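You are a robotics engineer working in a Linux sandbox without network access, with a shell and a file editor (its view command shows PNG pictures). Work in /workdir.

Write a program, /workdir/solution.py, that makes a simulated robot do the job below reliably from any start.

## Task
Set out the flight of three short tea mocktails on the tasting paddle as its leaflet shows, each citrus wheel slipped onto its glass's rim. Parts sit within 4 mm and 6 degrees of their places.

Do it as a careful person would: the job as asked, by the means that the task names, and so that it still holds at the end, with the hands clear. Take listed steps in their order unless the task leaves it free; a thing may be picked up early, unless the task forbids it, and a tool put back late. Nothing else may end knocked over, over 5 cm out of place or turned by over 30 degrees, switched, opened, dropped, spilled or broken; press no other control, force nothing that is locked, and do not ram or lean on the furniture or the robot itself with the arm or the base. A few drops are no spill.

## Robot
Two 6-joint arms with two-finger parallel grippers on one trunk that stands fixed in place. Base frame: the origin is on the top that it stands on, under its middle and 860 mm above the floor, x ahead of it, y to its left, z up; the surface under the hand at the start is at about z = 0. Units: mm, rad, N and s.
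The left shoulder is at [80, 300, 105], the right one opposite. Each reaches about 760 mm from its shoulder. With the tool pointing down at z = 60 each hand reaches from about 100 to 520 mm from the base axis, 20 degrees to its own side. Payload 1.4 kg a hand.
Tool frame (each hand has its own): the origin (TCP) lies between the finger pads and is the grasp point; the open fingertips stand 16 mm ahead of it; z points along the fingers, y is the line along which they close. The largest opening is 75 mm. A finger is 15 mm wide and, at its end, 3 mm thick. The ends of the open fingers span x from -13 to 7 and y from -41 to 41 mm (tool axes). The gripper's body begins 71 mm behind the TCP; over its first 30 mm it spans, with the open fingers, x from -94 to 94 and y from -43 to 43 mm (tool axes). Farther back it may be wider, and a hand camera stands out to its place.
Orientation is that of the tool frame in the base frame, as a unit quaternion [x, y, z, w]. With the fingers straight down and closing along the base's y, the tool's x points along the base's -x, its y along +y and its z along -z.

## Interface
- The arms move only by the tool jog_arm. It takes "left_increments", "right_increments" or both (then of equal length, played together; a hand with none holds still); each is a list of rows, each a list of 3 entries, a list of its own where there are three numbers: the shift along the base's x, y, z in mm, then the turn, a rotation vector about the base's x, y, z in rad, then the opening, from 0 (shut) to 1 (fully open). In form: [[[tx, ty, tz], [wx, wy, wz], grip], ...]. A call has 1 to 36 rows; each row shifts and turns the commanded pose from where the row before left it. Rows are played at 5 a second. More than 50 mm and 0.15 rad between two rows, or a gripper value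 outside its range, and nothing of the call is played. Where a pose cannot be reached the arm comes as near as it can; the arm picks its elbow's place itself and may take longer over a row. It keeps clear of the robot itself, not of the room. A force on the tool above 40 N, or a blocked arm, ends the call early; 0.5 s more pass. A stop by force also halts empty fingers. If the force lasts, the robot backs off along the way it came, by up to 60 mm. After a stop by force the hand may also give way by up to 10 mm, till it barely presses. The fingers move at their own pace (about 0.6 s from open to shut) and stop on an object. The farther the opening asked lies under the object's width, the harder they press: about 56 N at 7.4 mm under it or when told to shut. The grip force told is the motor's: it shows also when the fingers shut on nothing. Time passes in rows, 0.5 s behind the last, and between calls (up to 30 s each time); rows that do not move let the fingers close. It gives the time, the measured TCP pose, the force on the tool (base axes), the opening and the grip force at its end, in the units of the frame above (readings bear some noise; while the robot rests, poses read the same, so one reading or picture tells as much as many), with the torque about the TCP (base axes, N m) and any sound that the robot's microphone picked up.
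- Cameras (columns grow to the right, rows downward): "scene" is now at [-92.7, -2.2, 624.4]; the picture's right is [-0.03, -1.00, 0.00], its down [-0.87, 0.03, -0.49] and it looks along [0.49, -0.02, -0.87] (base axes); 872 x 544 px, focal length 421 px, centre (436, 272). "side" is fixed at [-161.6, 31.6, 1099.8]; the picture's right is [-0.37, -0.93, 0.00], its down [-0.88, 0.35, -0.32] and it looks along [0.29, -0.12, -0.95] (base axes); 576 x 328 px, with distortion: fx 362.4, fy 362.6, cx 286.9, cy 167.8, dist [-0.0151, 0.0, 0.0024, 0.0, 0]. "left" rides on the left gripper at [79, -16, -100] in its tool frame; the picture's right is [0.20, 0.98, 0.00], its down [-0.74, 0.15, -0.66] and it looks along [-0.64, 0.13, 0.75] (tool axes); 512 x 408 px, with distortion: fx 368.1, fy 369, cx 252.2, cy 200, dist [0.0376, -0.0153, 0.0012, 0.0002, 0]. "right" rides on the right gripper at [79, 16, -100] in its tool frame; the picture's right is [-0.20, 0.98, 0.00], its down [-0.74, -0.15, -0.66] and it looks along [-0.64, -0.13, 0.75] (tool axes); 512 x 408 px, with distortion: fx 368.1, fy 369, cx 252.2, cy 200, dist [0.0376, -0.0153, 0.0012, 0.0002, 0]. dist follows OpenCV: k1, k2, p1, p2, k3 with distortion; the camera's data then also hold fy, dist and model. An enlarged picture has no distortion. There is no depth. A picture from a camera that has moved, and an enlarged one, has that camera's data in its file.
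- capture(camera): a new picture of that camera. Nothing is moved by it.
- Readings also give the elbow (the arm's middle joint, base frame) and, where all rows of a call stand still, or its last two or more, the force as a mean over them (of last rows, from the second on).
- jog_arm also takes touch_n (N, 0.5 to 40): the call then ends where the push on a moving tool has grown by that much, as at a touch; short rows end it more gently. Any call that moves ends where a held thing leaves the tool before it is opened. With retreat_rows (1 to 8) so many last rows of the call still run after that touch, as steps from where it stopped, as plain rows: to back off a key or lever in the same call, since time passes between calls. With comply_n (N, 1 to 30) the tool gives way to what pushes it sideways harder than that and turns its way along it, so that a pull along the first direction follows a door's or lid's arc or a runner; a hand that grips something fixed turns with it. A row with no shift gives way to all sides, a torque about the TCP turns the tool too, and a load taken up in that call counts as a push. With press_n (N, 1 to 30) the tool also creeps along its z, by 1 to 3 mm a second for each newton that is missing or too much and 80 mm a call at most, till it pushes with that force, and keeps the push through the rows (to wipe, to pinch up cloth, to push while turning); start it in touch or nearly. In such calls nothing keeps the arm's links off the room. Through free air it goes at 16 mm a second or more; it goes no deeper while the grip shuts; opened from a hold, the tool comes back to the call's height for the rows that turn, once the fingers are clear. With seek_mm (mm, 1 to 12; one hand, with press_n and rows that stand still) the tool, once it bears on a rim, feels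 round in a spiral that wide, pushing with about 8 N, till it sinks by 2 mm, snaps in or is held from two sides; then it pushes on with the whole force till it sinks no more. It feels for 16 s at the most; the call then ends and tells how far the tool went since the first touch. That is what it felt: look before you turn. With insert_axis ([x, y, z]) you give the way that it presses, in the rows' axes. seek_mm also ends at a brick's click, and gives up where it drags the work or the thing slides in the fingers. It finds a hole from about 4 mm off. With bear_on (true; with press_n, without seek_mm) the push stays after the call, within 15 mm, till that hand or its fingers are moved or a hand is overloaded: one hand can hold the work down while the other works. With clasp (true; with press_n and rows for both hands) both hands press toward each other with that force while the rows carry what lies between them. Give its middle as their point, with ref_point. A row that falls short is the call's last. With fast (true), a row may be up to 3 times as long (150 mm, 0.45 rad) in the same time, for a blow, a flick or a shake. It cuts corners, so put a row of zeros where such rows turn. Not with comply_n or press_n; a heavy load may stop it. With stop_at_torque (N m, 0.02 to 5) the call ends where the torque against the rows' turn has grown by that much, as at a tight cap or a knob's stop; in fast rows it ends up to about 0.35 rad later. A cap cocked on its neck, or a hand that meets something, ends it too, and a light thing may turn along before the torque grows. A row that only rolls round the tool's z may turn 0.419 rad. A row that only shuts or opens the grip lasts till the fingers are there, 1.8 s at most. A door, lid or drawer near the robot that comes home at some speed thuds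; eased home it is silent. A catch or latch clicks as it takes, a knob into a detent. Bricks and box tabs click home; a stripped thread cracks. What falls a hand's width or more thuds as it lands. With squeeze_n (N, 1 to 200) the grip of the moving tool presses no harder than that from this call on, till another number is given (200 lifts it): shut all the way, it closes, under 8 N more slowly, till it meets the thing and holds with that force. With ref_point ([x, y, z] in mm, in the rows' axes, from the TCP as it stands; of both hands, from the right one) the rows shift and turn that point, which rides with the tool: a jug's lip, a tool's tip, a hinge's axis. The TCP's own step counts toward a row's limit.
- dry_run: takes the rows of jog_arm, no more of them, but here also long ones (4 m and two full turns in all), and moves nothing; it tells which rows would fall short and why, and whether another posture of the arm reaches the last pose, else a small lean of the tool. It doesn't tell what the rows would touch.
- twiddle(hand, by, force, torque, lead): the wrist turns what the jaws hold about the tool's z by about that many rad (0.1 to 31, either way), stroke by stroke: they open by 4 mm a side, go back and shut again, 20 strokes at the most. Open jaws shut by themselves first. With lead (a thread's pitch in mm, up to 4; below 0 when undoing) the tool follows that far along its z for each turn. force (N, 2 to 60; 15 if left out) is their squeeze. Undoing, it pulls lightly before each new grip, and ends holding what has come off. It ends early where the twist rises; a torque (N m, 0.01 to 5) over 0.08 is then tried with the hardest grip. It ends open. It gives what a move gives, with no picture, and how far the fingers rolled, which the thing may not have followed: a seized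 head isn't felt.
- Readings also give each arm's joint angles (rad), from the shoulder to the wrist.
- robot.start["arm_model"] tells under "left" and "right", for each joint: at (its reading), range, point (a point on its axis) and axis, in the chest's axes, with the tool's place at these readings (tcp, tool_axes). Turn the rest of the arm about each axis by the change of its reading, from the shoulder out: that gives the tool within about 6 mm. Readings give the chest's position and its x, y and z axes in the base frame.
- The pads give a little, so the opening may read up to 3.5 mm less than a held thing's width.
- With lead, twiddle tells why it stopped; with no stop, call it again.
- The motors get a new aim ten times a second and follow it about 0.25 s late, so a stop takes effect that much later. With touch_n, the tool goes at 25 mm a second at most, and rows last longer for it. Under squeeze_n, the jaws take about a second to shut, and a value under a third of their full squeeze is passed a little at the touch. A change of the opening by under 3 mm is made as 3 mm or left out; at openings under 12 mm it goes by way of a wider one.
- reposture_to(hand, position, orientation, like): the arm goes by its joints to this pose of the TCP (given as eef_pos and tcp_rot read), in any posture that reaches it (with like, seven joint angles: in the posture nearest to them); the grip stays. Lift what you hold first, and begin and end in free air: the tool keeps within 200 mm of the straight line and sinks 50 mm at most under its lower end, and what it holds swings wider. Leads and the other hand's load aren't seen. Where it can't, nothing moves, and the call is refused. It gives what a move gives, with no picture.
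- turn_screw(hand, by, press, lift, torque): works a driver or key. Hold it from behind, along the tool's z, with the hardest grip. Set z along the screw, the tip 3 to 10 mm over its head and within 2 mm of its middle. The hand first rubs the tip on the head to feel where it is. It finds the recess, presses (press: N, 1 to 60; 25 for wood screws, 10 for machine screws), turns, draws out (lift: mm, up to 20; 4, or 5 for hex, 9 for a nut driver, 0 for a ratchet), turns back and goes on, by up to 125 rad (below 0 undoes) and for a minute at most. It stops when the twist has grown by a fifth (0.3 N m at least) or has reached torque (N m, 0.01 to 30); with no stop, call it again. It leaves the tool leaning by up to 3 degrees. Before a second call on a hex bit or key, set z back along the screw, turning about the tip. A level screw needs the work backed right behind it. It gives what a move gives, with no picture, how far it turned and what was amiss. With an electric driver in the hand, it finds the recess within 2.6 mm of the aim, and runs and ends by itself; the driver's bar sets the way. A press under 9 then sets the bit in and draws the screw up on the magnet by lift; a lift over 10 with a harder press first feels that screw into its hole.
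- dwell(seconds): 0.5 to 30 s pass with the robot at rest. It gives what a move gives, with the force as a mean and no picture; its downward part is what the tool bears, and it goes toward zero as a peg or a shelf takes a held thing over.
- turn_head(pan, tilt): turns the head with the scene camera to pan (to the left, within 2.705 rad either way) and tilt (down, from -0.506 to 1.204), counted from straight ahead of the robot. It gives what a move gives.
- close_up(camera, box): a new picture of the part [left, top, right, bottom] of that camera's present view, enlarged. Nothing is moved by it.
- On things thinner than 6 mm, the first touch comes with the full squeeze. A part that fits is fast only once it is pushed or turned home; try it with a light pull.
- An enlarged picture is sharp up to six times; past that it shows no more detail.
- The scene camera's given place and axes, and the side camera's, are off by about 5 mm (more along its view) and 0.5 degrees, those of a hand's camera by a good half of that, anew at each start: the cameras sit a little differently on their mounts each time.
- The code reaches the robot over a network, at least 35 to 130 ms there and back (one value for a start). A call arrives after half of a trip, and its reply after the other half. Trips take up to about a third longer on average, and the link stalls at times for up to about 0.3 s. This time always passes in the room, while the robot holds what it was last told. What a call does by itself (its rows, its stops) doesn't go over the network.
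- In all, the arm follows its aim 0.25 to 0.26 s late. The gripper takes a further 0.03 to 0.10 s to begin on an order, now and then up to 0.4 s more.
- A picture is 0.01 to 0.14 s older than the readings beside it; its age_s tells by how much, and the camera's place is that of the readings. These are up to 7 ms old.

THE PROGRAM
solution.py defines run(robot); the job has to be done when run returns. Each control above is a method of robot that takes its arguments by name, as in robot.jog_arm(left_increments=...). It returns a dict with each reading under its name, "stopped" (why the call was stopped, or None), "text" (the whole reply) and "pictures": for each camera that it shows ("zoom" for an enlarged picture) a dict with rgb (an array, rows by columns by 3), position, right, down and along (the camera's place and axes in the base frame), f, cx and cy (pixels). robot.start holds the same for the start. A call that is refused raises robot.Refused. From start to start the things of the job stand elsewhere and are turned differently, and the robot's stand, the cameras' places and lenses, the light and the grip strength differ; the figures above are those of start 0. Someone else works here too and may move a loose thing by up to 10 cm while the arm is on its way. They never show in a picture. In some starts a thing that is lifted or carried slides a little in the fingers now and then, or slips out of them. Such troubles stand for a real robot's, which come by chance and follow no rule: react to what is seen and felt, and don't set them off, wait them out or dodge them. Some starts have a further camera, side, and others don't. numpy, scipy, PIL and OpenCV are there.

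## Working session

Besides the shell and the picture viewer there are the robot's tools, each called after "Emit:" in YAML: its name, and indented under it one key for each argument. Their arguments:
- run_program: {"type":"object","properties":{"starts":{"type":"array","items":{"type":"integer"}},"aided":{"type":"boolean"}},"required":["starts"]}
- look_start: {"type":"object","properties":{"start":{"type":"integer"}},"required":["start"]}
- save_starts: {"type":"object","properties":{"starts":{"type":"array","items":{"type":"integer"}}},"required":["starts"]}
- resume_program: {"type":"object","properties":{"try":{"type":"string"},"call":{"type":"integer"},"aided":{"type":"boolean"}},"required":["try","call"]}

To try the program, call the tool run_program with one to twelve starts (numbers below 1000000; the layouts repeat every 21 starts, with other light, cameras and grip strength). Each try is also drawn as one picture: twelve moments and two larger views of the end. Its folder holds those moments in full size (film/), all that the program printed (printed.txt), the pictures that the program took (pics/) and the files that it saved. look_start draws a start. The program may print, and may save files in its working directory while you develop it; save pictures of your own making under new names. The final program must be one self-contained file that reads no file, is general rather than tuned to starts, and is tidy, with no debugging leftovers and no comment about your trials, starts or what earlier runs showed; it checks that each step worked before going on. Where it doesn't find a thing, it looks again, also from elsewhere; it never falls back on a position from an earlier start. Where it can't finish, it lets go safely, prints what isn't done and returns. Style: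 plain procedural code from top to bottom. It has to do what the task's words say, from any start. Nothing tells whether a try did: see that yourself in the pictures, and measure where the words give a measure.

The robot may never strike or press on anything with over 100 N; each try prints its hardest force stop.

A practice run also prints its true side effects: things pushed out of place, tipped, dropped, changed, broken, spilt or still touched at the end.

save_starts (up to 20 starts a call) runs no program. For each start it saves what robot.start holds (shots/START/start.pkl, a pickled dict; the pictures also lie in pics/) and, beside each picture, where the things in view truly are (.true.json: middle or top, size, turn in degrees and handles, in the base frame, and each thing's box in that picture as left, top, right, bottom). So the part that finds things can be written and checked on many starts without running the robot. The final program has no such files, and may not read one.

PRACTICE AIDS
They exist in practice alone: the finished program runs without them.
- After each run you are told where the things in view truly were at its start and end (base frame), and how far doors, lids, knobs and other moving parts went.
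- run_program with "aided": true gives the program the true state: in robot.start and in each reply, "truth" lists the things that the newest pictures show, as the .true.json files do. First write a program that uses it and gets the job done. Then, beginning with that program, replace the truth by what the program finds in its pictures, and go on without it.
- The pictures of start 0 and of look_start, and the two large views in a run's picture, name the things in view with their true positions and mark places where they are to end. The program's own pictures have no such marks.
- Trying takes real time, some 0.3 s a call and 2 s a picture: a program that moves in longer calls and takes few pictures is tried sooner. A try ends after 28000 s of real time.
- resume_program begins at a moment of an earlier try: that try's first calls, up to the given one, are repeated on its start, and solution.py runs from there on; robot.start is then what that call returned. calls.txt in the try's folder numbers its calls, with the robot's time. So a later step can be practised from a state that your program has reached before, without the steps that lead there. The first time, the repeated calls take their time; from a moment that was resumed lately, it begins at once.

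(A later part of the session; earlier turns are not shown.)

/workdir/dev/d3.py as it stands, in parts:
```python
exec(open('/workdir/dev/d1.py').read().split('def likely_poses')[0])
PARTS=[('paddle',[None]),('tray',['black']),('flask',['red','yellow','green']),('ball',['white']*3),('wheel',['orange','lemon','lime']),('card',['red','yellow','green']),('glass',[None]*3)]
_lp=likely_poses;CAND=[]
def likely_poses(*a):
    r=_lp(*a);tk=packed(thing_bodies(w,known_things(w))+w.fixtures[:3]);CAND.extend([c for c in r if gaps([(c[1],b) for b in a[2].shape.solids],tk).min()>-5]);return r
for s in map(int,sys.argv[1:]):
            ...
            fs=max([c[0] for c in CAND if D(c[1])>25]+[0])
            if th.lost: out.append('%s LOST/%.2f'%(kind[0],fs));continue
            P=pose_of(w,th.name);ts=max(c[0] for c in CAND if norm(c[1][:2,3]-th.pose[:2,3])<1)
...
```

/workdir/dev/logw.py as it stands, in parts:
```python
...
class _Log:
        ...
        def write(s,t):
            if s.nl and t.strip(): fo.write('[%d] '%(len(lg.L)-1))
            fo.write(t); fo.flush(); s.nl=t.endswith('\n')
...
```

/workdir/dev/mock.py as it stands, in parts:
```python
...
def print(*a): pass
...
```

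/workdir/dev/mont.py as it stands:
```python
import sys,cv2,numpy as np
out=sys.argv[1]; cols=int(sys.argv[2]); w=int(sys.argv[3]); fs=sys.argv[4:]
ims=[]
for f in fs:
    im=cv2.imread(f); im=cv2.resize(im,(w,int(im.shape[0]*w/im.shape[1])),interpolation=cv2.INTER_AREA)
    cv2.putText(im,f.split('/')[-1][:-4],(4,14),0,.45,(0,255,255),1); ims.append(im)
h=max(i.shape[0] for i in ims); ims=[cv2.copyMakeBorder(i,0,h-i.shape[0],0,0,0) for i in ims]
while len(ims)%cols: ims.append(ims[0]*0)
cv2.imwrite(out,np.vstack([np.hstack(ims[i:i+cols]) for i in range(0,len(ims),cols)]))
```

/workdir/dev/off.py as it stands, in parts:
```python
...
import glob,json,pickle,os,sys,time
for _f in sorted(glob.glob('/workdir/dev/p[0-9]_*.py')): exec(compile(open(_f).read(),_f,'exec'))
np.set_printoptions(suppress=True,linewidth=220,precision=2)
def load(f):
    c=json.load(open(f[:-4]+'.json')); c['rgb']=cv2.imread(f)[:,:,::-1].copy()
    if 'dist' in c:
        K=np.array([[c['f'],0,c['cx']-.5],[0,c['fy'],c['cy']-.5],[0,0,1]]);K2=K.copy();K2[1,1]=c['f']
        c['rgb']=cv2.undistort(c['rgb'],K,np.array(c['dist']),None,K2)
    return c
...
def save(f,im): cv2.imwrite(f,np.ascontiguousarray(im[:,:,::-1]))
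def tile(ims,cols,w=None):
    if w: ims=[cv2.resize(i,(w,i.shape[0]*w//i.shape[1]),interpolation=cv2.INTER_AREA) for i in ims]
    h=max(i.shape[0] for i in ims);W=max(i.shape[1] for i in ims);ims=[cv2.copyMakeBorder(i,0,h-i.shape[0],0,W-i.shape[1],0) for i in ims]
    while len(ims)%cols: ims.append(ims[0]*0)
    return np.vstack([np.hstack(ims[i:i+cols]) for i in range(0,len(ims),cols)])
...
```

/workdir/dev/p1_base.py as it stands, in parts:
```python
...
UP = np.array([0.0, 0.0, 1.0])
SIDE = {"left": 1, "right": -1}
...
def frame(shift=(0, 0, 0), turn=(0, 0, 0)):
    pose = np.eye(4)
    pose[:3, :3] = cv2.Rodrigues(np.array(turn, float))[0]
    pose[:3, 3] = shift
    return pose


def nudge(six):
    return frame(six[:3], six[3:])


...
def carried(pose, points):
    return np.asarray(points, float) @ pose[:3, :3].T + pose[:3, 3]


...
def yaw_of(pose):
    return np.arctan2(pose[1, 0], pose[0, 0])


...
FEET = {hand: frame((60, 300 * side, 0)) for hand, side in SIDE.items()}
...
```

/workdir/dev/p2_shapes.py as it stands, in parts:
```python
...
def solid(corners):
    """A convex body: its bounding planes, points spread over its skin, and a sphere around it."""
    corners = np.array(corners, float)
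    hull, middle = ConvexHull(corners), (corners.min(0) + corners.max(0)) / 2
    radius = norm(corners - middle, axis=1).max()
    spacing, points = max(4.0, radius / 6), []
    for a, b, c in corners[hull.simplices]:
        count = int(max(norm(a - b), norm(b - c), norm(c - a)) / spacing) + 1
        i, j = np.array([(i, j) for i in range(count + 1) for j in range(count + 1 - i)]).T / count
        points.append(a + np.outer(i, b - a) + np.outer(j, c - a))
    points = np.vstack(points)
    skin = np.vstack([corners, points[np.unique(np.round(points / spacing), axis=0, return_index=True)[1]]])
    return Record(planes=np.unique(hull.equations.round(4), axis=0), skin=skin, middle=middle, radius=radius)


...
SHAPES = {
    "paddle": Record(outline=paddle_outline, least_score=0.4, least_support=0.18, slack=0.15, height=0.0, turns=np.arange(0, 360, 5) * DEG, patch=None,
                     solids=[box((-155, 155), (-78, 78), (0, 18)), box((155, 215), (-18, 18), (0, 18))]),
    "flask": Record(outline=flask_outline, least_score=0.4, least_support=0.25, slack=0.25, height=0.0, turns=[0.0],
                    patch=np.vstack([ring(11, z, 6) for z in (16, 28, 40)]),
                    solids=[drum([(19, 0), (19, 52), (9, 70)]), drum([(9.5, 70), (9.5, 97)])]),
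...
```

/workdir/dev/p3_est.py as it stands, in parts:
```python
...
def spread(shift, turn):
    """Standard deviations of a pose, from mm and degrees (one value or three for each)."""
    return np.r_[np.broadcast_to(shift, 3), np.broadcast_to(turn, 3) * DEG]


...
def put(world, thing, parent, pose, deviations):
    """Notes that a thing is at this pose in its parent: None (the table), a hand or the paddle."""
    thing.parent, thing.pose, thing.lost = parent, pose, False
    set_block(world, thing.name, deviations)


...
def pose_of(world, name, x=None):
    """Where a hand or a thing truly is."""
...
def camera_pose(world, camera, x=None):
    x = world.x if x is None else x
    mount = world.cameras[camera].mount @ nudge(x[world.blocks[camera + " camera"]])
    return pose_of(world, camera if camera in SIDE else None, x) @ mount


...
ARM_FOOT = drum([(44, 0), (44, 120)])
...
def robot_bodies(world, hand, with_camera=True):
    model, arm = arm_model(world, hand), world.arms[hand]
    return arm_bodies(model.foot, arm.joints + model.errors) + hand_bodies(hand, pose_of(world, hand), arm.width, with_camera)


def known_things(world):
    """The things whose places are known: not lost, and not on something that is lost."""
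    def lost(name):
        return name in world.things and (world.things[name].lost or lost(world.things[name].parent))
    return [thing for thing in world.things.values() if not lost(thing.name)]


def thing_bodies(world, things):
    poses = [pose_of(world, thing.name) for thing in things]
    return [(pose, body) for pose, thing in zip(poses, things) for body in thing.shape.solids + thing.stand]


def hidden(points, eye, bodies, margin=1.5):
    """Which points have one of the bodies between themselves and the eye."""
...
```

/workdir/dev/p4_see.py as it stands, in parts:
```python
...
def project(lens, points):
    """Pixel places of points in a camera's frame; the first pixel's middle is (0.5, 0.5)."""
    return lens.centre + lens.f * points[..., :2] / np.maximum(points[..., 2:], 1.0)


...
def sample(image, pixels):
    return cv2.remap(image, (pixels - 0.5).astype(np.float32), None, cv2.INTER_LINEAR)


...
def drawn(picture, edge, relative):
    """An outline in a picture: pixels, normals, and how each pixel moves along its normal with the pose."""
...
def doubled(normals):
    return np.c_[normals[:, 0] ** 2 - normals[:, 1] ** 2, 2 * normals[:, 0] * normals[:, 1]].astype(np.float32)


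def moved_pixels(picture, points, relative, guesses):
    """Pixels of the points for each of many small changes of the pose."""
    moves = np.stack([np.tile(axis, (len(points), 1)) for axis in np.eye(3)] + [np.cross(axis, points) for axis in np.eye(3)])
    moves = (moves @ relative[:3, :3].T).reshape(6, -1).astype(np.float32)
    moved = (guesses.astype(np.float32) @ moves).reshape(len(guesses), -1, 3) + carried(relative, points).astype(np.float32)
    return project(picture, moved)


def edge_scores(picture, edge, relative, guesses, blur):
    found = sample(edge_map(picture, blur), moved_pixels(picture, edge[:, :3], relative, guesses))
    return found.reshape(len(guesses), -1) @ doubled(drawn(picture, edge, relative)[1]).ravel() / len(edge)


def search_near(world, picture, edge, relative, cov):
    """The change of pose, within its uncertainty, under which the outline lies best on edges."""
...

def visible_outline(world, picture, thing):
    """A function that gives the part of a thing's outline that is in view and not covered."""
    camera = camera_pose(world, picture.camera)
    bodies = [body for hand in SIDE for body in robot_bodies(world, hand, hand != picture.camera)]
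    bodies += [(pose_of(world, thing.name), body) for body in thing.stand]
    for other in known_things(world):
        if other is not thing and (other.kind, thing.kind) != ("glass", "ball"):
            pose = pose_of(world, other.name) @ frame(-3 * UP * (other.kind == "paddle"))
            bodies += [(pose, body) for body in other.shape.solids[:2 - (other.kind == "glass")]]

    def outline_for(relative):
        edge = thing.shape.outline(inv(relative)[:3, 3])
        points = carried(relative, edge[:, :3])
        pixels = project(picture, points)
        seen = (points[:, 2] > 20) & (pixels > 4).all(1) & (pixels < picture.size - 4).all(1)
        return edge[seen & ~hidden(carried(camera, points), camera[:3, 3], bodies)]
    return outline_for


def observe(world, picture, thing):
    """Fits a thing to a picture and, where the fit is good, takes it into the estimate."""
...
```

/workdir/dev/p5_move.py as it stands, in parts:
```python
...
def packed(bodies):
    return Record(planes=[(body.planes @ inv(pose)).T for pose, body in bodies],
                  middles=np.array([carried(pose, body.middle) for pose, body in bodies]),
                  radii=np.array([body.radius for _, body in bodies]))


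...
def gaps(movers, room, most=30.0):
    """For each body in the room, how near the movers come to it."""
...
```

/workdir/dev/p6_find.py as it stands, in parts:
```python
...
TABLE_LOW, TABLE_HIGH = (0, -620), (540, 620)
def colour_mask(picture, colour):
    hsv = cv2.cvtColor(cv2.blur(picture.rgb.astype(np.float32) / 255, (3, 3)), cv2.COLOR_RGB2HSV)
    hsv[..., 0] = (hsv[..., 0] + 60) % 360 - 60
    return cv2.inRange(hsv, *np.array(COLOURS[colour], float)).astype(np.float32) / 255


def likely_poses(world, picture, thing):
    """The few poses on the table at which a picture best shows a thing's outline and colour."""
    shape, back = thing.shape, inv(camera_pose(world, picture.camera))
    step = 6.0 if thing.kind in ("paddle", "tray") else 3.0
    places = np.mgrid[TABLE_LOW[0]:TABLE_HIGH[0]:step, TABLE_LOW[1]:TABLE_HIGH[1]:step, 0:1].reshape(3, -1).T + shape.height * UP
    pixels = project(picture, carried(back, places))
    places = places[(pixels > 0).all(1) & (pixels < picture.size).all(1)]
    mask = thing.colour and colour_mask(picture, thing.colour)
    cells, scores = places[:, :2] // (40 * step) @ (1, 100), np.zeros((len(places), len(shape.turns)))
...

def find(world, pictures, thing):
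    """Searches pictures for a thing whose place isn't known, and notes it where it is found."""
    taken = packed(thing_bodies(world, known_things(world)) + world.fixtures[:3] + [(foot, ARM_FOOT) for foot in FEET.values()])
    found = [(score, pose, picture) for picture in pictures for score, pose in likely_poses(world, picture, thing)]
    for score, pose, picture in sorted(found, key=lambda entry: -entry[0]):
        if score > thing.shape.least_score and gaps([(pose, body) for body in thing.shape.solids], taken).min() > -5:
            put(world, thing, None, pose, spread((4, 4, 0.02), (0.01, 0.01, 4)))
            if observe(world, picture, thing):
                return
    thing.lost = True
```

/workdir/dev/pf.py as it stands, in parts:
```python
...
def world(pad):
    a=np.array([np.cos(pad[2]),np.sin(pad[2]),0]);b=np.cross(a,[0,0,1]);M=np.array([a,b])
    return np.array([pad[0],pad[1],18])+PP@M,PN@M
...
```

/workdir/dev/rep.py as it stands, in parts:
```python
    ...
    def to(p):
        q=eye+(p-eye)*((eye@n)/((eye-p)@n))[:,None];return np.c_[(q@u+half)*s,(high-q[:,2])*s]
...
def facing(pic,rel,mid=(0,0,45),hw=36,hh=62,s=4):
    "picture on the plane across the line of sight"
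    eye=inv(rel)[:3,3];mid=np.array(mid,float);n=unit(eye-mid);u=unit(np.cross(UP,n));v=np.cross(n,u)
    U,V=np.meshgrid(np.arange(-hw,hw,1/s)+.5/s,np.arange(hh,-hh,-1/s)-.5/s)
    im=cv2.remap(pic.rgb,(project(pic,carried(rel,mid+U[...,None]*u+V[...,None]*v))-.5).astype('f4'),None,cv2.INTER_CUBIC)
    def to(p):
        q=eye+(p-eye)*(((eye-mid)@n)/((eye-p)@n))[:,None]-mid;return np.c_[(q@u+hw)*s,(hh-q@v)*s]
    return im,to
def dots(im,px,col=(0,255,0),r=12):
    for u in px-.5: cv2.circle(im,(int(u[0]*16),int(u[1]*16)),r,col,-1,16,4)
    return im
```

```bash
cd /workdir; python3 - <<'EOF'
s=open('/workdir/dev/p6_find.py').read()
a=s.index('def likely_poses')
s=s[:a]+'''def likeness(picture, thing, mask, relative, guesses, blur):
    """How well a picture shows a thing's outline and colour, for each of many changes of its pose."""
    tint, scores = np.ones(len(guesses)), np.zeros(len(guesses))
    if thing.colour:
        tint = sample(mask, moved_pixels(picture, thing.shape.patch, relative, guesses)).mean(1)
    if tint.max() > 0.4:
        edge = thing.shape.outline(inv(relative)[:3, 3])
        edge = edge[::len(edge) // 100 + 1]
        roundness = 1 - np.square(doubled(drawn(picture, edge, relative)[1]).mean(0)).sum()
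        scores[tint > 0.4] = edge_scores(picture, edge, relative, guesses[tint > 0.4], blur) * np.sqrt(abs(roundness))
    return scores * np.sqrt(tint)


def likely_poses(world, picture, thing):
    """The few poses on the table at which a picture looks most like a thing, each with its score."""
    shape, back = thing.shape, inv(camera_pose(world, picture.camera))
    mask = thing.colour and colour_mask(picture, thing.colour)
    step = 6.0 if thing.kind in ("paddle", "tray") else 3.0
    places = np.mgrid[TABLE_LOW[0]:TABLE_HIGH[0]:step, TABLE_LOW[1]:TABLE_HIGH[1]:step, 0:1].reshape(3, -1).T + shape.height * UP
    pixels = project(picture, carried(back, places))
    places = places[(pixels > 0).all(1) & (pixels < picture.size).all(1)]
    cells, scores = places[:, :2] // (40 * step) @ (1, 100), np.zeros((len(places), len(shape.turns)))
    for cell in np.unique(cells):
        for k, turn in enumerate(shape.turns):
            pose = frame(places[cells == cell].mean(0), turn * UP)
            shifts = np.pad(carried(inv(pose), places[cells == cell]), ((0, 0), (0, 3)))
            scores[cells == cell, k] = likeness(picture, thing, mask, back @ pose, shifts, 0.45 * step * picture.f / (back @ pose)[2, 3])
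    best, found = scores.max(1), []
    while len(found) < 6 and best.max(initial=0) > 0.3:
        index = best.argmax()
        best[norm(places - places[index], axis=1) < 5 * step] = 0
        pose = frame(places[index], shape.turns[scores[index].argmax()] * UP)
        pose = pose @ nudge(search_near(world, picture, shape.outline(inv(back @ pose)[:3, 3]), back @ pose,
                                        np.diag(spread((step, step, 3), (0.5, 0.5, 4)) ** 2)))
        found.append((likeness(picture, thing, mask, back @ pose, np.zeros((1, 6)), 0)[0],
                      frame((*pose[:2, 3], shape.height), yaw_of(pose) * UP)))
    return found


'''+s[s.index('def find('):]
open('/workdir/dev/p6_find.py','w').write(s)
EOF
sed -i 's/least_score=0.4/least_score=0.2/' dev/p2_shapes.py
export OMP_NUM_THREADS=1 OPENBLAS_NUM_THREADS=1; (timeout 570 python3 dev/d3.py 0 1 2 3 4 5 > tmp/l1 2>&1 & timeout 570 python3 dev/d3.py 6 7 8 9 10 11 >tmp/l2 2>&1; wait); cat tmp/l1 tmp/l2
```

```text
0 p2:80/64 tray [223 291] [0.78 0.77 0.76] f4:79/0 f7:70/0 f7:81/0 b5:99/74 b2:97/74 b3:95/74 w7:75/50 w8:68/35 w7:69/0 c4:51/0 c6:67/34 c5:70/0 g3:73/35 g3:72/35 g3:73/34 61s
1 p2:85/61 tray [224 187] [0.72 0.67 0.64] f1:54/0 f2:53/0 f3:73/0 b3:100/76 b4:92/76 b3:91/76 w3:64/51 w1:43/41 w1:49/33 c4:70/0 c3:63/35 c6:68/0 g4:84/42 g4:83/42 g4:83/42 61s
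2 p6:84/57 tray [221 297] [0.79 0.79 0.49] f9:81/0 f13:66/41 f10:75/0 b7:99/69 b7:99/69 b6:91/69 w12:79/58 w11:63/0 w11:69/0 c9:67/45 c10:71/0 c8:52/0 g5:77/43 g5:77/43 g5:77/43 52s
3 p2:83/59 tray [228 193] [0.77 0.75 0.75] f1:71/0 f1:72/0 f2:81/0 b2:99/57 b4:98/57 b4:81/57 w1:75/46 w2:76/30 w2:76/32 c5:68/34 c5:52/0 c7:70/0 g5:76/37 g5:76/37 g5:77/38 52s
4 p3:84/62 tray [226 388] [0.76 0.76 0.75] f1:85/0 f3:81/0 f3:83/0 b0:99/59 b3:95/59 b3:95/59 w3:80/52 w2:80/0 w3:81/29 c3:76/0 c4:76/35 c5:65/0 g3:75/48 g3:75/48 g3:74/48 53s
5 p7:83/56 tray [234 346] [0.77 0.75 0.65] f8:81/0 f7:78/0 f8:81/0 b10:99/59 b11:99/59 b9:98/59 w6:68/63 w7:70/37 w6:64/0 c7:66/34 c9:72/0 c10:52/0 g10:82/37 g10:82/37 g10:82/37 57s
6 p10:86/70 tray [223 333] [0.78 0.77 0.75] f8:87/0 f12:80/0 f12:85/0 b4:99/67 b10:95/66 b93:67/67 w11:70/68 w10:67/0 w11:65/0 c13:75/0 c13:70/34 c11:73/0 g6:87/36 g6:86/34 g6:87/34 61s
7 p6:88/63 tray [228 338] [0.78 0.77 0.68] f6:78/0 f9:83/0 f8:72/0 b0:99/70 b2:99/70 b7:99/70 w7:77/58 w7:79/38 w7:76/0 c6:65/0 c5:63/32 c7:55/0 g7:71/42 g7:71/42 g7:71/41 58s
8 p4:86/61 tray [230 194] [0.8 0.8 0.8] f3:86/0 f2:82/0 f5:86/0 b4:99/70 b5:99/70 b9:97/70 w6:66/57 w4:70/47 w5:67/31 c7:66/39 c6:63/0 c8:53/0 g8:77/36 g8:77/35 g8:78/35 54s
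9 p4:83/59 tray [223 194] [0.8  0.8  0.73] f10:79/0 f12:70/0 f10:85/0 b5:99/62 b3:99/62 b1:75/62 w11:72/52 w10:66/0 w10:70/0 c4:66/37 c4:66/0 c1:59/0 g1:75/37 g1:74/38 g1:74/37 56s
10 p0:87/64 tray [227 194] [0.79 0.79 0.78] f1:75/0 f1:70/0 f3:83/0 b4:99/53 b4:96/54 b3:94/54 w2:69/44 w1:63/35 w2:65/0 c2:65/41 c2:68/0 c2:63/0 g3:79/37 g4:78/39 g3:78/38 59s
11 p5:84/56 tray [221 392] [0.76 0.76 0.75] f3:54/31 f1:82/0 f2:78/0 b2:91/78 b4:86/77 b2:81/78 w2:61/45 w1:67/36 w2:63/31 c3:72/0 c3:65/0 c3:69/0 g2:74/32 g1:74/33 g1:73/33 58s
```

```bash
cd /workdir; python3 - <<'EOF'
s=open('/workdir/dev/d3.py').read()
s=s.replace("('ball',['white']*3),('wheel',['orange','lemon','lime']),('card',['red','yellow','green']),('glass',[None]*3)]","('glass',[None]*3),('card',['red','yellow','green']),('wheel',['lemon','lime','orange']),('ball',['white']*3)]\nexec(open('/workdir/dev/rep.py').read()[open('/workdir/dev/rep.py').read().index('def facing'):]);ims=[]")
s=s.replace("CAND.extend([c for","CAND.extend([(*c,a[1]) for")
s=s.replace("            if th.lost: out","""            if (kind,k) in(('wheel',2),('ball',2)) and fs:
                sc,P,p=[c for c in CAND if c[0]==fs][0];rel=inv(camera_pose(w,'scene'))@P;im,to=facing(p,rel,(0,0,0),60,50,2.5);dots(im,to(th.shape.outline(inv(rel)[:3,3])[:,:3]));cv2.putText(im,'%d %.2f %s'%(s,sc,P[:2,3].astype(int)),(3,15),0,.6,(255,255,255),2);ims.append(im)
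            if th.lost: out""")
s+="save('tmp/b%s.png'%sys.argv[1],tile(ims,6))\n"
open('/workdir/dev/d3.py','w').write(s)
EOF
export OMP_NUM_THREADS=1 OPENBLAS_NUM_THREADS=1; (timeout 570 python3 dev/d3.py 0 1 2 3 4 5 > tmp/l1 2>&1 & timeout 570 python3 dev/d3.py 6 7 8 9 10 11 >tmp/l2 2>&1; wait); cat tmp/l1 tmp/l2 | sed 's/tray.*\]//'; python3 dev/mont.py tmp/a.png 1 1800 tmp/b0.png tmp/b6.png
```

```text
0 p2:80/64  f4:79/0 f7:70/0 f7:81/0 g1:73/33 g2:72/34 g2:73/35 c4:61/0 c4:67/34 c4:70/0 w7:68/36 w7:69/0 w7:75/50 b5:99/60 b2:97/60 b3:95/60 61s
1 p2:85/61  f1:54/0 f2:53/0 f3:73/0 g4:83/42 g4:83/42 g3:83/40 c3:71/0 c3:66/46 c1:67/0 w1:43/41 w2:50/32 w1:64/52 b2:100/76 b2:92/76 b2:91/76 60s
2 p6:84/57  f9:81/0 f13:66/41 f10:75/0 g5:77/45 g5:77/43 g5:78/44 c9:65/45 c9:71/0 c7:53/0 w10:64/0 w10:67/0 w10:78/60 b6:99/62 b6:99/62 b5:90/62 52s
3 p2:83/59  f1:71/0 f1:72/0 f2:81/0 g3:75/38 g2:75/38 g2:76/37 c3:69/34 c5:53/0 c7:70/30 w3:76/0 w3:76/0 w3:75/45 b4:99/57 b6:98/57 b6:81/57 56s
4 p3:84/62  f1:85/0 f3:81/0 f3:83/0 g3:75/48 g3:76/48 g3:76/48 c4:76/0 c3:75/33 c4:64/0 w3:79/0 w4:81/0 w3:80/52 b0:99/57 b3:95/57 b3:95/57 54s
5 p7:83/56  f8:81/0 f7:78/0 f8:81/0 g9:82/36 g9:82/37 g9:82/37 c8:65/35 c11:71/0 c11:53/0 w8:70/38 w8:64/0 w8:69/63 b12:99/59 b12:99/59 b12:98/59 61s
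6 p10:86/70  f8:87/0 f12:80/0 f12:85/0 g6:87/35 g6:86/33 g7:86/34 c13:76/0 c13:70/32 c11:63/0 w10:67/0 w11:66/0 w11:70/68 b4:99/67 b10:95/66 b90:41/66 59s
7 p6:88/63  f6:78/0 f9:83/0 f8:72/0 g7:71/41 g7:71/42 g7:71/41 c6:66/0 c5:67/32 c7:57/0 w6:78/38 w7:77/0 w7:78/58 b2:100/61 b2:99/61 b8:99/61 61s
8 p4:86/61  f3:86/0 f2:82/0 f5:86/0 g8:77/35 g8:78/36 g8:77/36 c7:63/39 c5:64/33 c4:55/0 w4:69/48 w4:67/30 w5:67/51 b3:99/70 b4:99/69 b8:97/70 58s
9 p4:83/59  f10:79/0 f12:70/0 f10:85/0 g1:75/37 g1:75/37 g1:75/37 c4:66/42 c4:69/0 c1:56/0 w8:66/31 w8:71/0 w8:71/52 b3:99/62 b3:99/62 b2:75/62 58s
10 p0:87/64  f1:75/0 f1:70/0 f3:83/0 g4:78/39 g4:78/39 g4:79/37 c3:68/40 c4:64/0 c4:67/0 w3:65/35 w4:66/0 w3:68/43 b5:99/54 b5:96/54 b6:94/54 61s
11 p5:84/56  f3:54/31 f1:82/0 f2:78/0 g2:74/33 g1:73/33 g1:73/34 c3:72/0 c3:65/0 c3:69/0 w1:66/36 w2:63/33 w2:63/45 b1:91/78 b3:86/78 b2:81/77 58s
```

View /workdir/tmp/a.png

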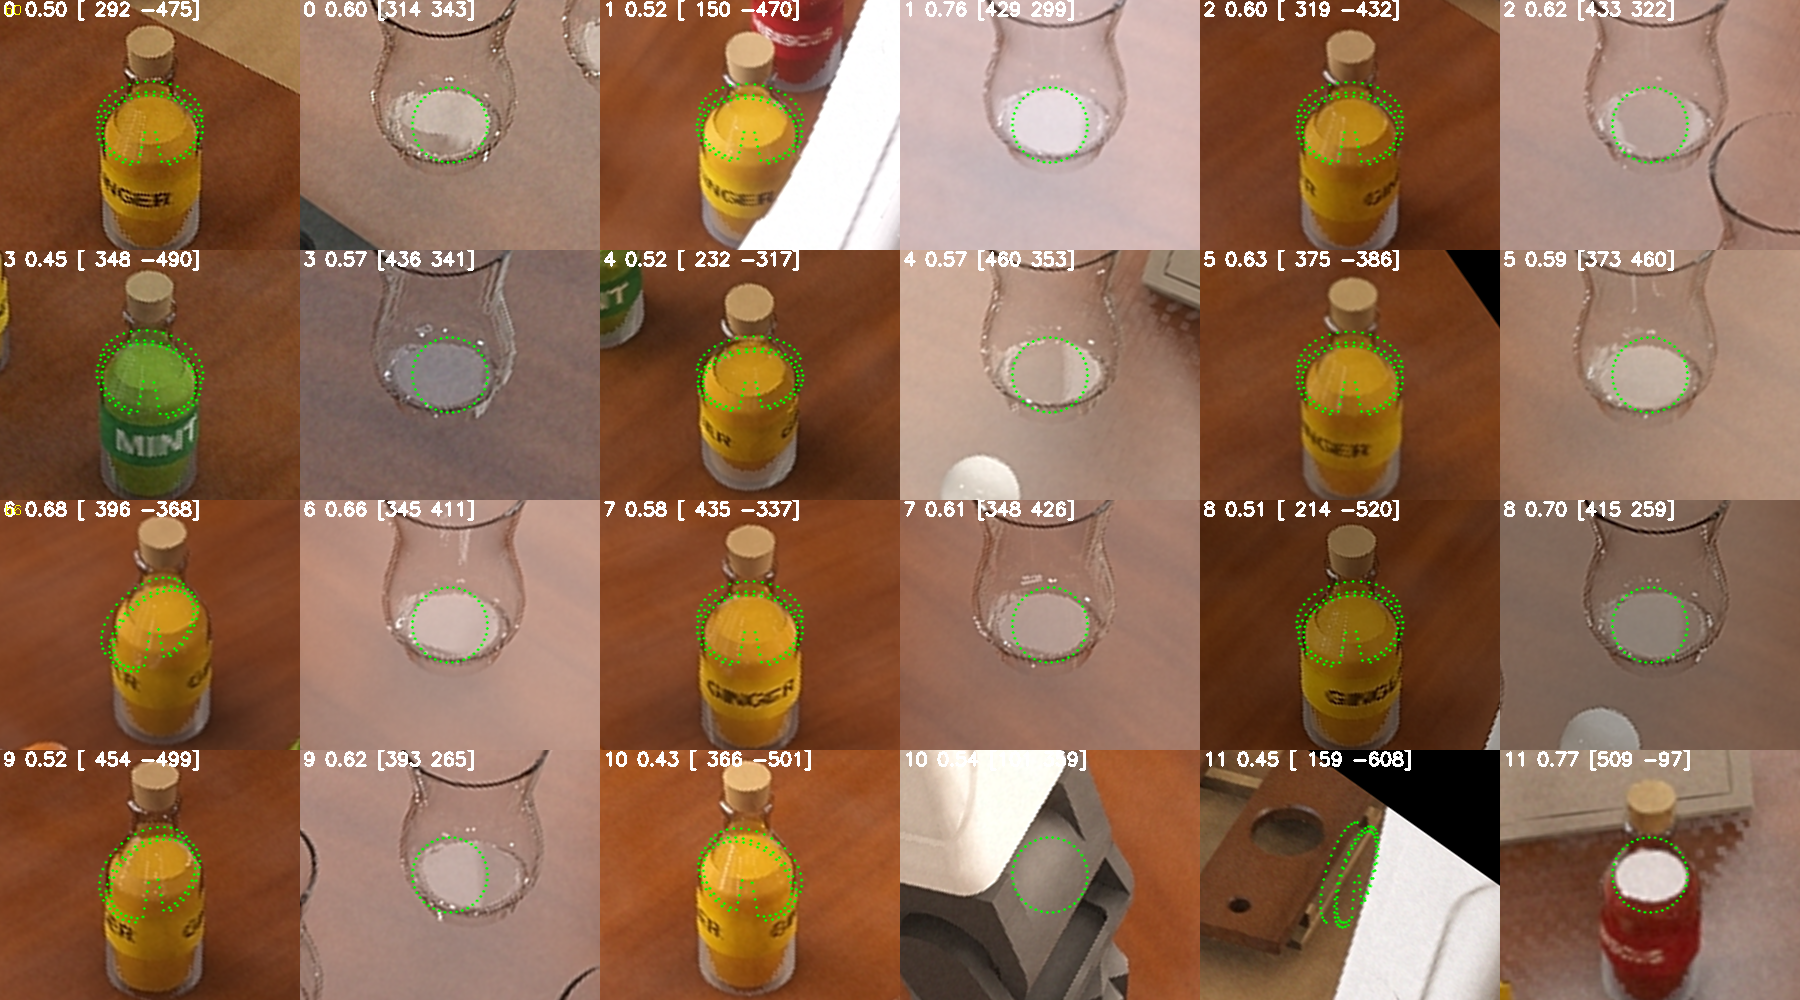

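```bash
cd /workdir; cat > tmp/t.py <<'EOF'
exec(open('/workdir/dev/off.py').read())
g=[(frame((317,351,0)),b) for b in SHAPES['glass'].solids]
print(gaps([(frame((314,343,15)),b) for b in SHAPES['ball'].solids],packed(g)))
b=SHAPES['glass'].solids[0];print(b.planes[:5],len(b.planes),b.middle,b.radius)
EOF
python3 tmp/t.py; grep -n "CAND" dev/d3.py | cut -c1-260
```

```text
[-26.58  30.    30.    30.    30.    30.    30.    29.    29.    29.    29.    29.    30.  ]
[[ -1.    -0.    -0.   -27.95]
 [ -0.98  -0.     0.21 -34.15]
 [ -0.92  -0.38  -0.   -27.95]
 [ -0.92   0.38  -0.   -27.95]
 [ -0.92   0.    -0.38 -18.11]] 50 [ 0.  0. 29.] 36.82784272802305
4:_lp=likely_poses;CAND=[]
6:    r=_lp(*a);tk=packed(thing_bodies(w,known_things(w))+w.fixtures[:3]);CAND.extend([(*c,a[1]) for c in r if gaps([(c[1],b) for b in a[2].shape.solids],tk).min()>-5]);return r
13:            CAND.clear();find(w,pics[1:2] if kind=='paddle' else pics[:3],th)
16:                out.append('tray %s %s'%(None if th.lost else pose_of(w,th.name)[:2,3].astype(int),np.array(sorted([c[0] for c in CAND])[::-1][:3])));continue
18:            fs=max([c[0] for c in CAND if D(c[1])>25]+[0])
20:                sc,P,p=[c for c in CAND if c[0]==fs][0];rel=inv(camera_pose(w,'scene'))@P;im,to=facing(p,rel,(0,0,0),60,50,2.5);dots(im,to(th.shape.outline(inv(rel)[:3,3])[:,:3]));cv2.putText(im,'%d %.2f %s'%(s,sc,P[:2,3].astype(int)),(3,15),0,.6,(255,255,2
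22:            P=pose_of(w,th.name);ts=max(c[0] for c in CAND if norm(c[1][:2,3]-th.pose[:2,3])<1)
```

```bash
cd /workdir; sed -e "s/^for s in map.*/for s in [0]:/" -e "s/^PARTS=.*/PARTS=[('glass',[None]*3),('ball',['white']*3)]/" -e "s/^save(.*//" dev/d3.py > tmp/t.py; cat >> tmp/t.py <<'EOF'
print([(t.name,pose_of(w,t.name)[:3,3]) for t in known_things(w)])
tk=packed(thing_bodies(w,known_things(w))+w.fixtures[:3])
for c in CAND: print(c[0],c[1][:3,3],gaps([(c[1],b) for b in SHAPES['ball'].solids],tk).min())
EOF
OMP_NUM_THREADS=1 python3 tmp/t.py
```

```text
0 g7:72/35 g7:72/35 g7:73/35 b3:99/63 b5:97/63 b6:95/63 10s
[('glass 0', array([404.84, 233.51,  -0.  ])), ('glass 1', array([404.72, 233.56,  -0.  ])), ('glass 2', array([404.64, 233.41,   0.  ])), ('ball 0', array([110.16, 102.81,  15.  ])), ('ball 1', array([322.55, 246.25,  15.  ])), ('ball 2', array([384.09, 459.25,  15.  ]))]
0.9265154600143433 [109.96 101.5   15.  ] -1.340349284416348
0.32902395725250244 [ 135.19 -499.79   15.  ] 1.0
0.3159714937210083 [ 131.7  -484.91   15.  ] 1.0
0.31963202357292175 [ 137.97 -515.36   15.  ] 1.0
0.3219161331653595 [ 128.79 -471.47   15.  ] 1.0
0.9910488724708557 [109.82 102.6   15.  ] -0.39372500926066323
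0.9604443907737732 [322.95 246.89  15.  ] -0.7311183431614836
0.6049973492091851 [316.49 349.93  15.  ] 1.0
0.5847868323326111 [398.97 320.83  15.  ] 1.0
0.4730037102084417 [384.27 458.81  15.  ] -0.5074808113542417
0.9916409254074097 [109.95 102.71  15.  ] -0.23233181053277008
0.9534971117973328 [384.08 459.3   15.  ] -0.05293119023252757
0.966640830039978 [323.54 246.69  15.  ] -1.0548091015957652
0.6264907121658325 [397.61 320.49  15.  ] 1.0
0.5919253779229621 [317.63 350.64  15.  ] 1.0
```

```bash
cd /workdir; python3 - <<'EOF'
def sub(f,a,b):
    s=open('/workdir/dev/'+f).read();assert a in s,(f,a);open('/workdir/dev/'+f,'w').write(s.replace(a,b))
sub('p1_base.py',"skin = np.vstack([corners, points[","skin = np.vstack([corners, corners.mean(0), points[")
s=open('/workdir/dev/p4_see.py').read()
a=s.index('def visible_outline');b=s.index('    def outline_for')
s=s[:a]+'''def covers(world, camera, thing):
    """The bodies that may hide a thing from a camera."""
    bodies = [body for hand in SIDE for body in robot_bodies(world, hand, hand != camera)]
    for other in known_things(world):
        if other is not thing and (other.kind, thing.kind) != ("glass", "ball"):
            pose = pose_of(world, other.name) @ frame(-3 * UP * (other.kind == "paddle"))
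            bodies += [(pose, body) for body in other.shape.solids[:2 - (other.kind == "glass")]]
    return bodies


def visible_outline(world, picture, thing):
    """A function that gives the part of a thing's outline that is in view and not covered."""
    camera = camera_pose(world, picture.camera)
    bodies = covers(world, picture.camera, thing) + [(pose_of(world, thing.name), body) for body in thing.stand]

'''+s[b:]
open('/workdir/dev/p4_see.py','w').write(s)
s=open('/workdir/dev/p6_find.py').read()
s=s[:s.index('def find(')]+'''def find(world, pictures, thing):
    """Searches pictures for a thing whose place isn't known, and notes it where it is found."""
    taken = packed(thing_bodies(world, known_things(world)) + world.fixtures[:3] + [(foot, ARM_FOOT) for foot in FEET.values()])
    found = []
    for picture in pictures:
        eye, bodies = camera_pose(world, picture.camera)[:3, 3], covers(world, picture.camera, thing)
        for score, pose in likely_poses(world, picture, thing):
            covered = hidden(carried(pose, thing.shape.outline(carried(inv(pose), eye))[:, :3]), eye, bodies).mean()
            if covered < 0.6 and gaps([(pose, body) for body in thing.shape.solids], taken).min() > -6:
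                found.append((score, pose, picture))
    for score, pose, picture in sorted(found, key=lambda entry: -entry[0]):
        put(world, thing, None, pose, spread((4, 4, 0.02), (0.01, 0.01, 4)))
        if score > thing.shape.least_score and observe(world, picture, thing):
            return
    thing.lost = True
'''
open('/workdir/dev/p6_find.py','w').write(s)
s=open('/workdir/dev/d3.py').read()
a=s.index('_lp=likely');b=s.index('for s in map')
s=s[:a]+'''CAND=[]
exec(open('/workdir/dev/p6_find.py').read().replace("found.append((score, pose, picture))","found.append((score, pose, picture));CAND.append(found[-1])"))
'''+s[b:]
open('/workdir/dev/d3.py','w').write(s)
EOF
export OMP_NUM_THREADS=1 OPENBLAS_NUM_THREADS=1; (timeout 570 python3 dev/d3.py 0 1 2 3 4 5 > tmp/l1 2>&1 & timeout 570 python3 dev/d3.py 6 7 8 9 10 11 >tmp/l2 2>&1; wait); cat tmp/l1 tmp/l2 | sed 's/tray.*\]//'
```

```text
0 p2:80/64  f4:79/0 f7:70/0 f7:81/0 g1:73/33 g2:72/34 g2:73/35 c4:61/0 c4:67/34 c4:70/0 w7:68/36 w7:69/0 w7:75/50 b5:99/60 b2:97/60 b3:95/60 57s
1 p2:85/61  f1:54/0 f2:53/0 f3:73/0 g4:83/42 g4:83/42 g3:83/40 c3:71/0 c3:66/46 c1:67/0 w1:43/41 w2:50/32 w1:64/52 b2:100/76 b2:92/76 b2:91/76 51s
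2 p6:84/57  f9:81/0 f13:66/41 f10:75/0 g5:77/45 g5:77/43 g5:78/44 c9:65/45 c9:71/0 c7:53/0 w10:64/0 w10:67/0 w10:78/60 b6:99/62 b6:99/62 b5:90/62 45s
3 p2:83/59  f1:71/0 f1:72/0 f2:81/0 g3:75/38 g2:75/38 g2:76/37 c3:69/34 c5:53/0 c7:70/30 w3:76/0 w3:76/0 w3:75/45 b4:99/57 b6:98/57 b6:81/57 51s
4 p3:84/62  f1:85/0 f3:81/0 f3:83/0 g3:75/48 g3:76/48 g3:76/48 c4:76/0 c3:75/33 c4:64/0 w3:79/0 w4:81/0 w3:80/52 b0:99/57 b3:95/57 b3:95/57 51s
5 p7:83/56  f8:81/0 f7:78/0 f8:81/0 g9:82/36 g9:82/37 g9:82/37 c8:65/35 c11:71/0 c11:53/0 w8:70/38 w8:64/0 w8:69/63 b12:99/59 b12:99/59 b12:98/59 51s
6 p10:86/70  f8:87/0 f12:80/0 f12:85/0 g6:87/35 g6:86/33 g7:86/34 c13:76/0 c13:70/32 c11:63/0 w10:67/0 w11:66/0 w11:70/68 b4:99/67 b10:95/66 b90:41/66 57s
7 p6:88/63  f6:78/0 f9:83/0 f8:72/0 g7:71/41 g7:71/42 g7:71/41 c6:66/0 c5:67/32 c7:57/0 w6:78/38 w7:77/0 w7:78/58 b2:100/61 b2:99/61 b8:99/61 53s
8 p4:86/61  f3:86/0 f2:82/0 f5:86/0 g8:77/35 g8:78/36 g8:77/36 c7:63/39 c5:64/33 c4:55/0 w4:69/48 w4:67/30 w5:67/51 b3:99/70 b4:99/69 b8:97/70 47s
9 p4:83/59  f10:79/0 f12:70/0 f10:85/0 g1:75/37 g1:75/37 g1:75/37 c4:66/42 c4:69/0 c1:56/0 w8:66/31 w8:71/0 w8:71/52 b3:99/62 b3:99/62 b2:75/62 56s
10 p0:87/64  f1:75/0 f1:70/0 f3:83/0 g4:78/39 g4:78/39 g4:79/37 c3:68/40 c4:64/0 c4:67/0 w3:65/35 w4:66/0 w3:68/43 b5:99/54 b5:96/54 b6:94/54 59s
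11 p5:84/56  f3:54/31 f1:82/0 f2:78/0 g2:74/33 g1:73/33 g1:73/34 c3:72/0 c3:65/0 c3:69/0 w1:66/36 w2:63/33 w2:63/45 b1:91/78 b3:86/78 b2:81/77 52sTraceback (most recent call last):
  File "<stdin>", line 3, in <module>
  File "<stdin>", line 2, in sub
AssertionError: ('p1_base.py', 'skin = np.vstack([corners, points[')
```

```bash
cd /workdir; cat > dev/ed.py <<'EOF'
import glob
def sub(a,b,count=1):
    hits=[f for f in glob.glob('/workdir/dev/p[0-9]_*.py') if a in open(f).read()]
    assert len(hits)==1,(hits,a);s=open(hits[0]).read();assert count==0 or s.count(a)==count,(s.count(a),a);open(hits[0],'w').write(s.replace(a,b))
def between(a,b,new):
    "replace from a up to (not including) b; b=None: to the end of the file"
    hits=[f for f in glob.glob('/workdir/dev/p[0-9]_*.py') if a in open(f).read()]
    assert len(hits)==1,(hits,a);s=open(hits[0]).read();i=s.index(a);j=len(s) if b is None else s.index(b,i+1);open(hits[0],'w').write(s[:i]+new+s[j:])
EOF
PYTHONPATH=dev python3 - <<'EOF' && export OMP_NUM_THREADS=1 OPENBLAS_NUM_THREADS=1 && (timeout 570 python3 dev/d3.py 0 1 2 5 > tmp/l1 2>&1 & timeout 570 python3 dev/d3.py 6 8 9 11 >tmp/l2 2>&1; wait) && cat tmp/l1 tmp/l2 | sed 's/tray.*\]//'
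from ed import *
sub("skin = np.vstack([corners, points[","skin = np.vstack([corners, corners.mean(0), points[")
between('def visible_outline','    def outline_for','''def covers(world, camera, thing):
    """The bodies that may hide a thing from a camera."""
    bodies = [body for hand in SIDE for body in robot_bodies(world, hand, hand != camera)]
    for other in known_things(world):
        if other is not thing and (other.kind, thing.kind) != ("glass", "ball"):
            pose = pose_of(world, other.name) @ frame(-3 * UP * (other.kind == "paddle"))
            bodies += [(pose, body) for body in other.shape.solids[:2 - (other.kind == "glass")]]
    return bodies


def visible_outline(world, picture, thing):
    """A function that gives the part of a thing's outline that is in view and not covered."""
    camera = camera_pose(world, picture.camera)
    bodies = covers(world, picture.camera, thing) + [(pose_of(world, thing.name), body) for body in thing.stand]

''')
between('def find(',None,'''def find(world, pictures, thing):
    """Searches pictures for a thing whose place isn't known, and notes it where it is found."""
    taken = packed(thing_bodies(world, known_things(world)) + world.fixtures[:3] + [(foot, ARM_FOOT) for foot in FEET.values()])
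    found = []
    for picture in pictures:
        eye, bodies = camera_pose(world, picture.camera)[:3, 3], covers(world, picture.camera, thing)
        for score, pose in likely_poses(world, picture, thing):
            covered = hidden(carried(pose, thing.shape.outline(carried(inv(pose), eye))[:, :3]), eye, bodies).mean()
            if covered < 0.6 and gaps([(pose, body) for body in thing.shape.solids], taken).min() > -6:
                found.append((score, pose, picture))
    for score, pose, picture in sorted(found, key=lambda entry: -entry[0]):
        put(world, thing, None, pose, spread((4, 4, 0.02), (0.01, 0.01, 4)))
        if score > thing.shape.least_score and observe(world, picture, thing):
            return
    thing.lost = True
''')
s=open('/workdir/dev/d3.py').read()
a=s.index('_lp=likely');b=s.index('for s in map')
s=s[:a]+'''CAND=[]
exec(open('/workdir/dev/p6_find.py').read().replace("found.append((score, pose, picture))","found.append((score, pose, picture));CAND.append(found[-1])"))
'''+s[b:]
s=s[:s.index("save('tmp/b")]
open('/workdir/dev/d3.py','w').write(s)
EOF
```

```text
0 p2:80/64  f4:79/0 f7:70/0 f7:81/0 g1:73/33 g2:72/34 g2:70/35 c4:51/0 c5:67/34 c5:70/0 w8:68/0 w7:69/0 w8:75/0 b6:99/0 b3:97/0 b2:95/0 57s
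1 p2:85/61  f1:54/0 f2:53/0 f3:73/0 g4:83/42 g4:83/42 g4:80/42 c4:71/0 c3:64/0 c2:61/0 w1:42/0 w1:47/30 w2:64/46 b2:99/0 b2:92/0 b2:91/0 54s
2 p6:84/57  f9:81/0 f13:66/41 f10:75/0 g5:77/45 g5:76/43 g5:68/44 c9:66/45 c10:71/38 c7:54/0 w10:64/0 w10:68/0 w10:79/46 b6:99/0 b7:99/0 b5:91/0 42s
5 p7:83/56  f8:81/0 f7:78/0 f8:81/0 g9:82/36 g11:72/37 g9:72/37 c7:66/34 c9:70/0 c10:54/0 w8:70/37 w8:66/0 w8:68/37 b12:99/42 b12:99/42 b11:98/42 54s
6 p10:86/70  f8:87/0 f12:80/0 f12:85/0 g6:87/33 g10:83/33 g10:80/33 c13:76/0 c13:71/0 c11:63/0 w10:67/0 w11:65/0 w11:70/49 b4:99/39 b9:95/39 b LOST/0.39 58s
8 p4:86/61  f3:86/0 f2:82/0 f5:86/0 g8:77/35 g9:75/36 g8:69/36 c7:64/40 c6:64/0 c9:53/0 w4:71/37 w5:67/33 w6:68/44 b4:99/0 b5:99/0 b9:97/0 49s
9 p4:83/59  f10:79/0 f12:70/0 f10:85/0 g1:75/37 g1:73/37 g3:68/37 c4:66/37 c3:71/0 c1:57/0 w8:66/0 w8:72/0 w8:72/39 b3:99/41 b3:99/41 b2:75/41 50s
11 p5:84/56  f3:54/31 f1:82/0 f2:78/0 g2:74/33 g3:64/33 g3:63/33 c3:72/0 c3:65/0 c3:69/0 w1:68/0 w2:62/0 w2:62/45 b2:91/0 b3:86/0 b2:81/0 53s
```

```bash
cd /workdir; python3 - <<'EOF'
import pickle,numpy as np
for r in ('015_start0','015_start2'):
    L=pickle.load(open(f'runs/{r}/log.pkl','rb'));k=[i for i,l in enumerate(L) if any('out of reach' in a for a in l[2])]
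    print(r,len(L),k[:30])
    if k: print(L[k[0]][2]['text'][:700])
L=pickle.load(open('runs/016_start7/log.pkl','rb'))
D=[l for l in L if l[0]=='dry_run'];seen=set()
for l in D:
    ks=tuple(l[2].keys())
    if ks not in seen: seen.add(ks);print(len(list(l[1].values())[0]),ks,l[2].get('text','')[:600],'\n')
EOF
```

```text
015_start0 1081 []
015_start2 114 [28, 30, 32, 33, 34, 35, 36, 37, 38, 39, 40, 41, 42, 43, 44, 45, 46, 47, 48, 49, 50, 51, 52, 53, 54, 55, 56, 57, 58, 59]
t: 87.1
left_eef_pos: [145.4, -199.6, 163.9]
left_tcp_rot: [0.435, 0.86, -0.157, 0.214]
left_ft_force: [-1.0, 6.7, -2.0]
left_torque: [0.04, 0.07, -0.1]
left_width: 60.1
left_grasp_force: 0.0
left_joint angles: [1.417, 0.67, 0.0, 0.81, 1.147, 1.731, 0.44]
left_elbow: [87.9, 118.0, 312.0]
left hand out of reach, approached as far as the arm can: row 32 (row 32: the arm would meet the other arm; short by 24.0 mm and 0.035 rad)
right_eef_pos: [-89.9, -510.8, 229.7]
right_tcp_rot: [0.863, 0.457, -0.189, 0.106]
right_ft_force: [-0.5, -2.1, 1.5]
right_torque: [0.06, -0.06, 0.04]
right_width: 74.9
right_grasp_force: 0.1
right_joint angles: [-2.199, -0.202, 0.0, 1.595, 1.314, 1.548, -0.026]
right_elTraceback (most recent call last):
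  File "<stdin>", line 6, in <module>
FileNotFoundError: [Errno 2] No such file or directory: 'runs/016_start7/log.pkl'
```

```bash
cd /workdir; ls runs/016_start7; cat dev/e8.py | head -30; python3 - <<'EOF'
import pickle,numpy as np,glob
L=pickle.load(open('runs/015_start2/log.pkl','rb'))
for i in (28,30,32,33,34,40,50): 
    print(i,[v for a,v in L[i][2].items() if 'out of reach' in a],L[i][2]['left_eef_pos'],np.sum([r[0] for r in L[i][1]['left_increments']],0).round(1))
EOF
head -c 1500 runs/016_start7/printed.txt
```

```text
calls.txt
film
film.png
pics
printed.txt
probe.pkl
solution.py

def run(robot):
    import pickle
    w=new_world(robot);rng=np.random.default_rng(1);out=[]
    P=lambda h:np.array([125*DEG*SIDE[h],.3,.75,1.45,0,0])
    follow(w,'right',[parked('right',0),parked('right'),P('right')],28.)
    follow(w,'left',[parked('left',0),parked('left',-.6)],28.)
    q0=w.arms['left'].joints;F=FEET['left'];n=0
    while n<420:
        k=n%3
        if k==0: p=np.r_[rng.uniform((60,-330),(260,-120)),rng.uniform(20,200)]
        elif k==1: p=np.r_[rng.uniform((20,-160),(160,160)),rng.uniform(20,200)]
        else: a=rng.uniform(-1.8,1.5);r=rng.uniform(70,190);p=np.r_[60+r*np.cos(a),300+r*np.sin(a),rng.uniform(20,200)]
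        q=inverse(F,frame(p)@hand_turn(rng.uniform(-np.pi,np.pi),rng.uniform(-15,48)*DEG))
        if joint_room(q)<.02: continue
        n+=1;Q=q0+np.outer(1-(1-np.arange(25)/24)**2,q-q0)
        st=steps_between([forward(F,j) for j in Q])
        try: r=robot.dry_run(left_increments=[[s[:3].tolist(),s[3:].tolist(),.8] for s in st])
        except robot.Refused as e: print('refused',e);continue
        out.append((k,Q,{a:b for a,b in r.items() if a!='pictures'}))
    pickle.dump((out,w.arms['right'].joints),open('probe.pkl','wb'))
    robot.turn_head(pan=0.0,tilt=1.07);follow(w,'left',[parked('left'),P('left')],28.);robot.capture(camera='scene')
28 ['row 32 (row 32: the arm would meet the other arm; short by 24.0 mm and 0.035 rad)'] [145.4, -199.6, 163.9] [-312.6 -632.3  -59.5]
30 ['row 3 (row 3: the arm would meet the other arm; short by 16.0 mm and 0.052 rad)'] [145.7, -201.0, 164.3] [-20.5 -27.1 -59.7]
32 ['row 1 (row 1: the arm would meet the other arm; short by 4.0 mm and 0.017 rad)'] [145.6, -202.1, 164.4] [-4.6 -0.2 -1.4]
33 ['row 1 (row 1: the arm would meet the other arm; short by 5.0 mm and 0.017 rad)'] [145.6, -202.0, 164.4] [-4.6 -0.  -1.5]
34 ['row 1 (row 1: the arm would meet the other arm; short by 5.0 mm and 0.017 rad)'] [145.6, -202.0, 164.4] [-4.6 -0.  -1.5]
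40 ['row 1 (row 1: the arm would meet the other arm; short by 5.0 mm and 0.017 rad)'] [145.6, -202.1, 164.2] [-4.6 -0.1 -1.5]
50 ['row 1 (row 1: the arm would meet the other arm; short by 5.0 mm and 0.017 rad)'] [145.6, -202.1, 163.9] [-4.6 -0.1 -1.5]
```

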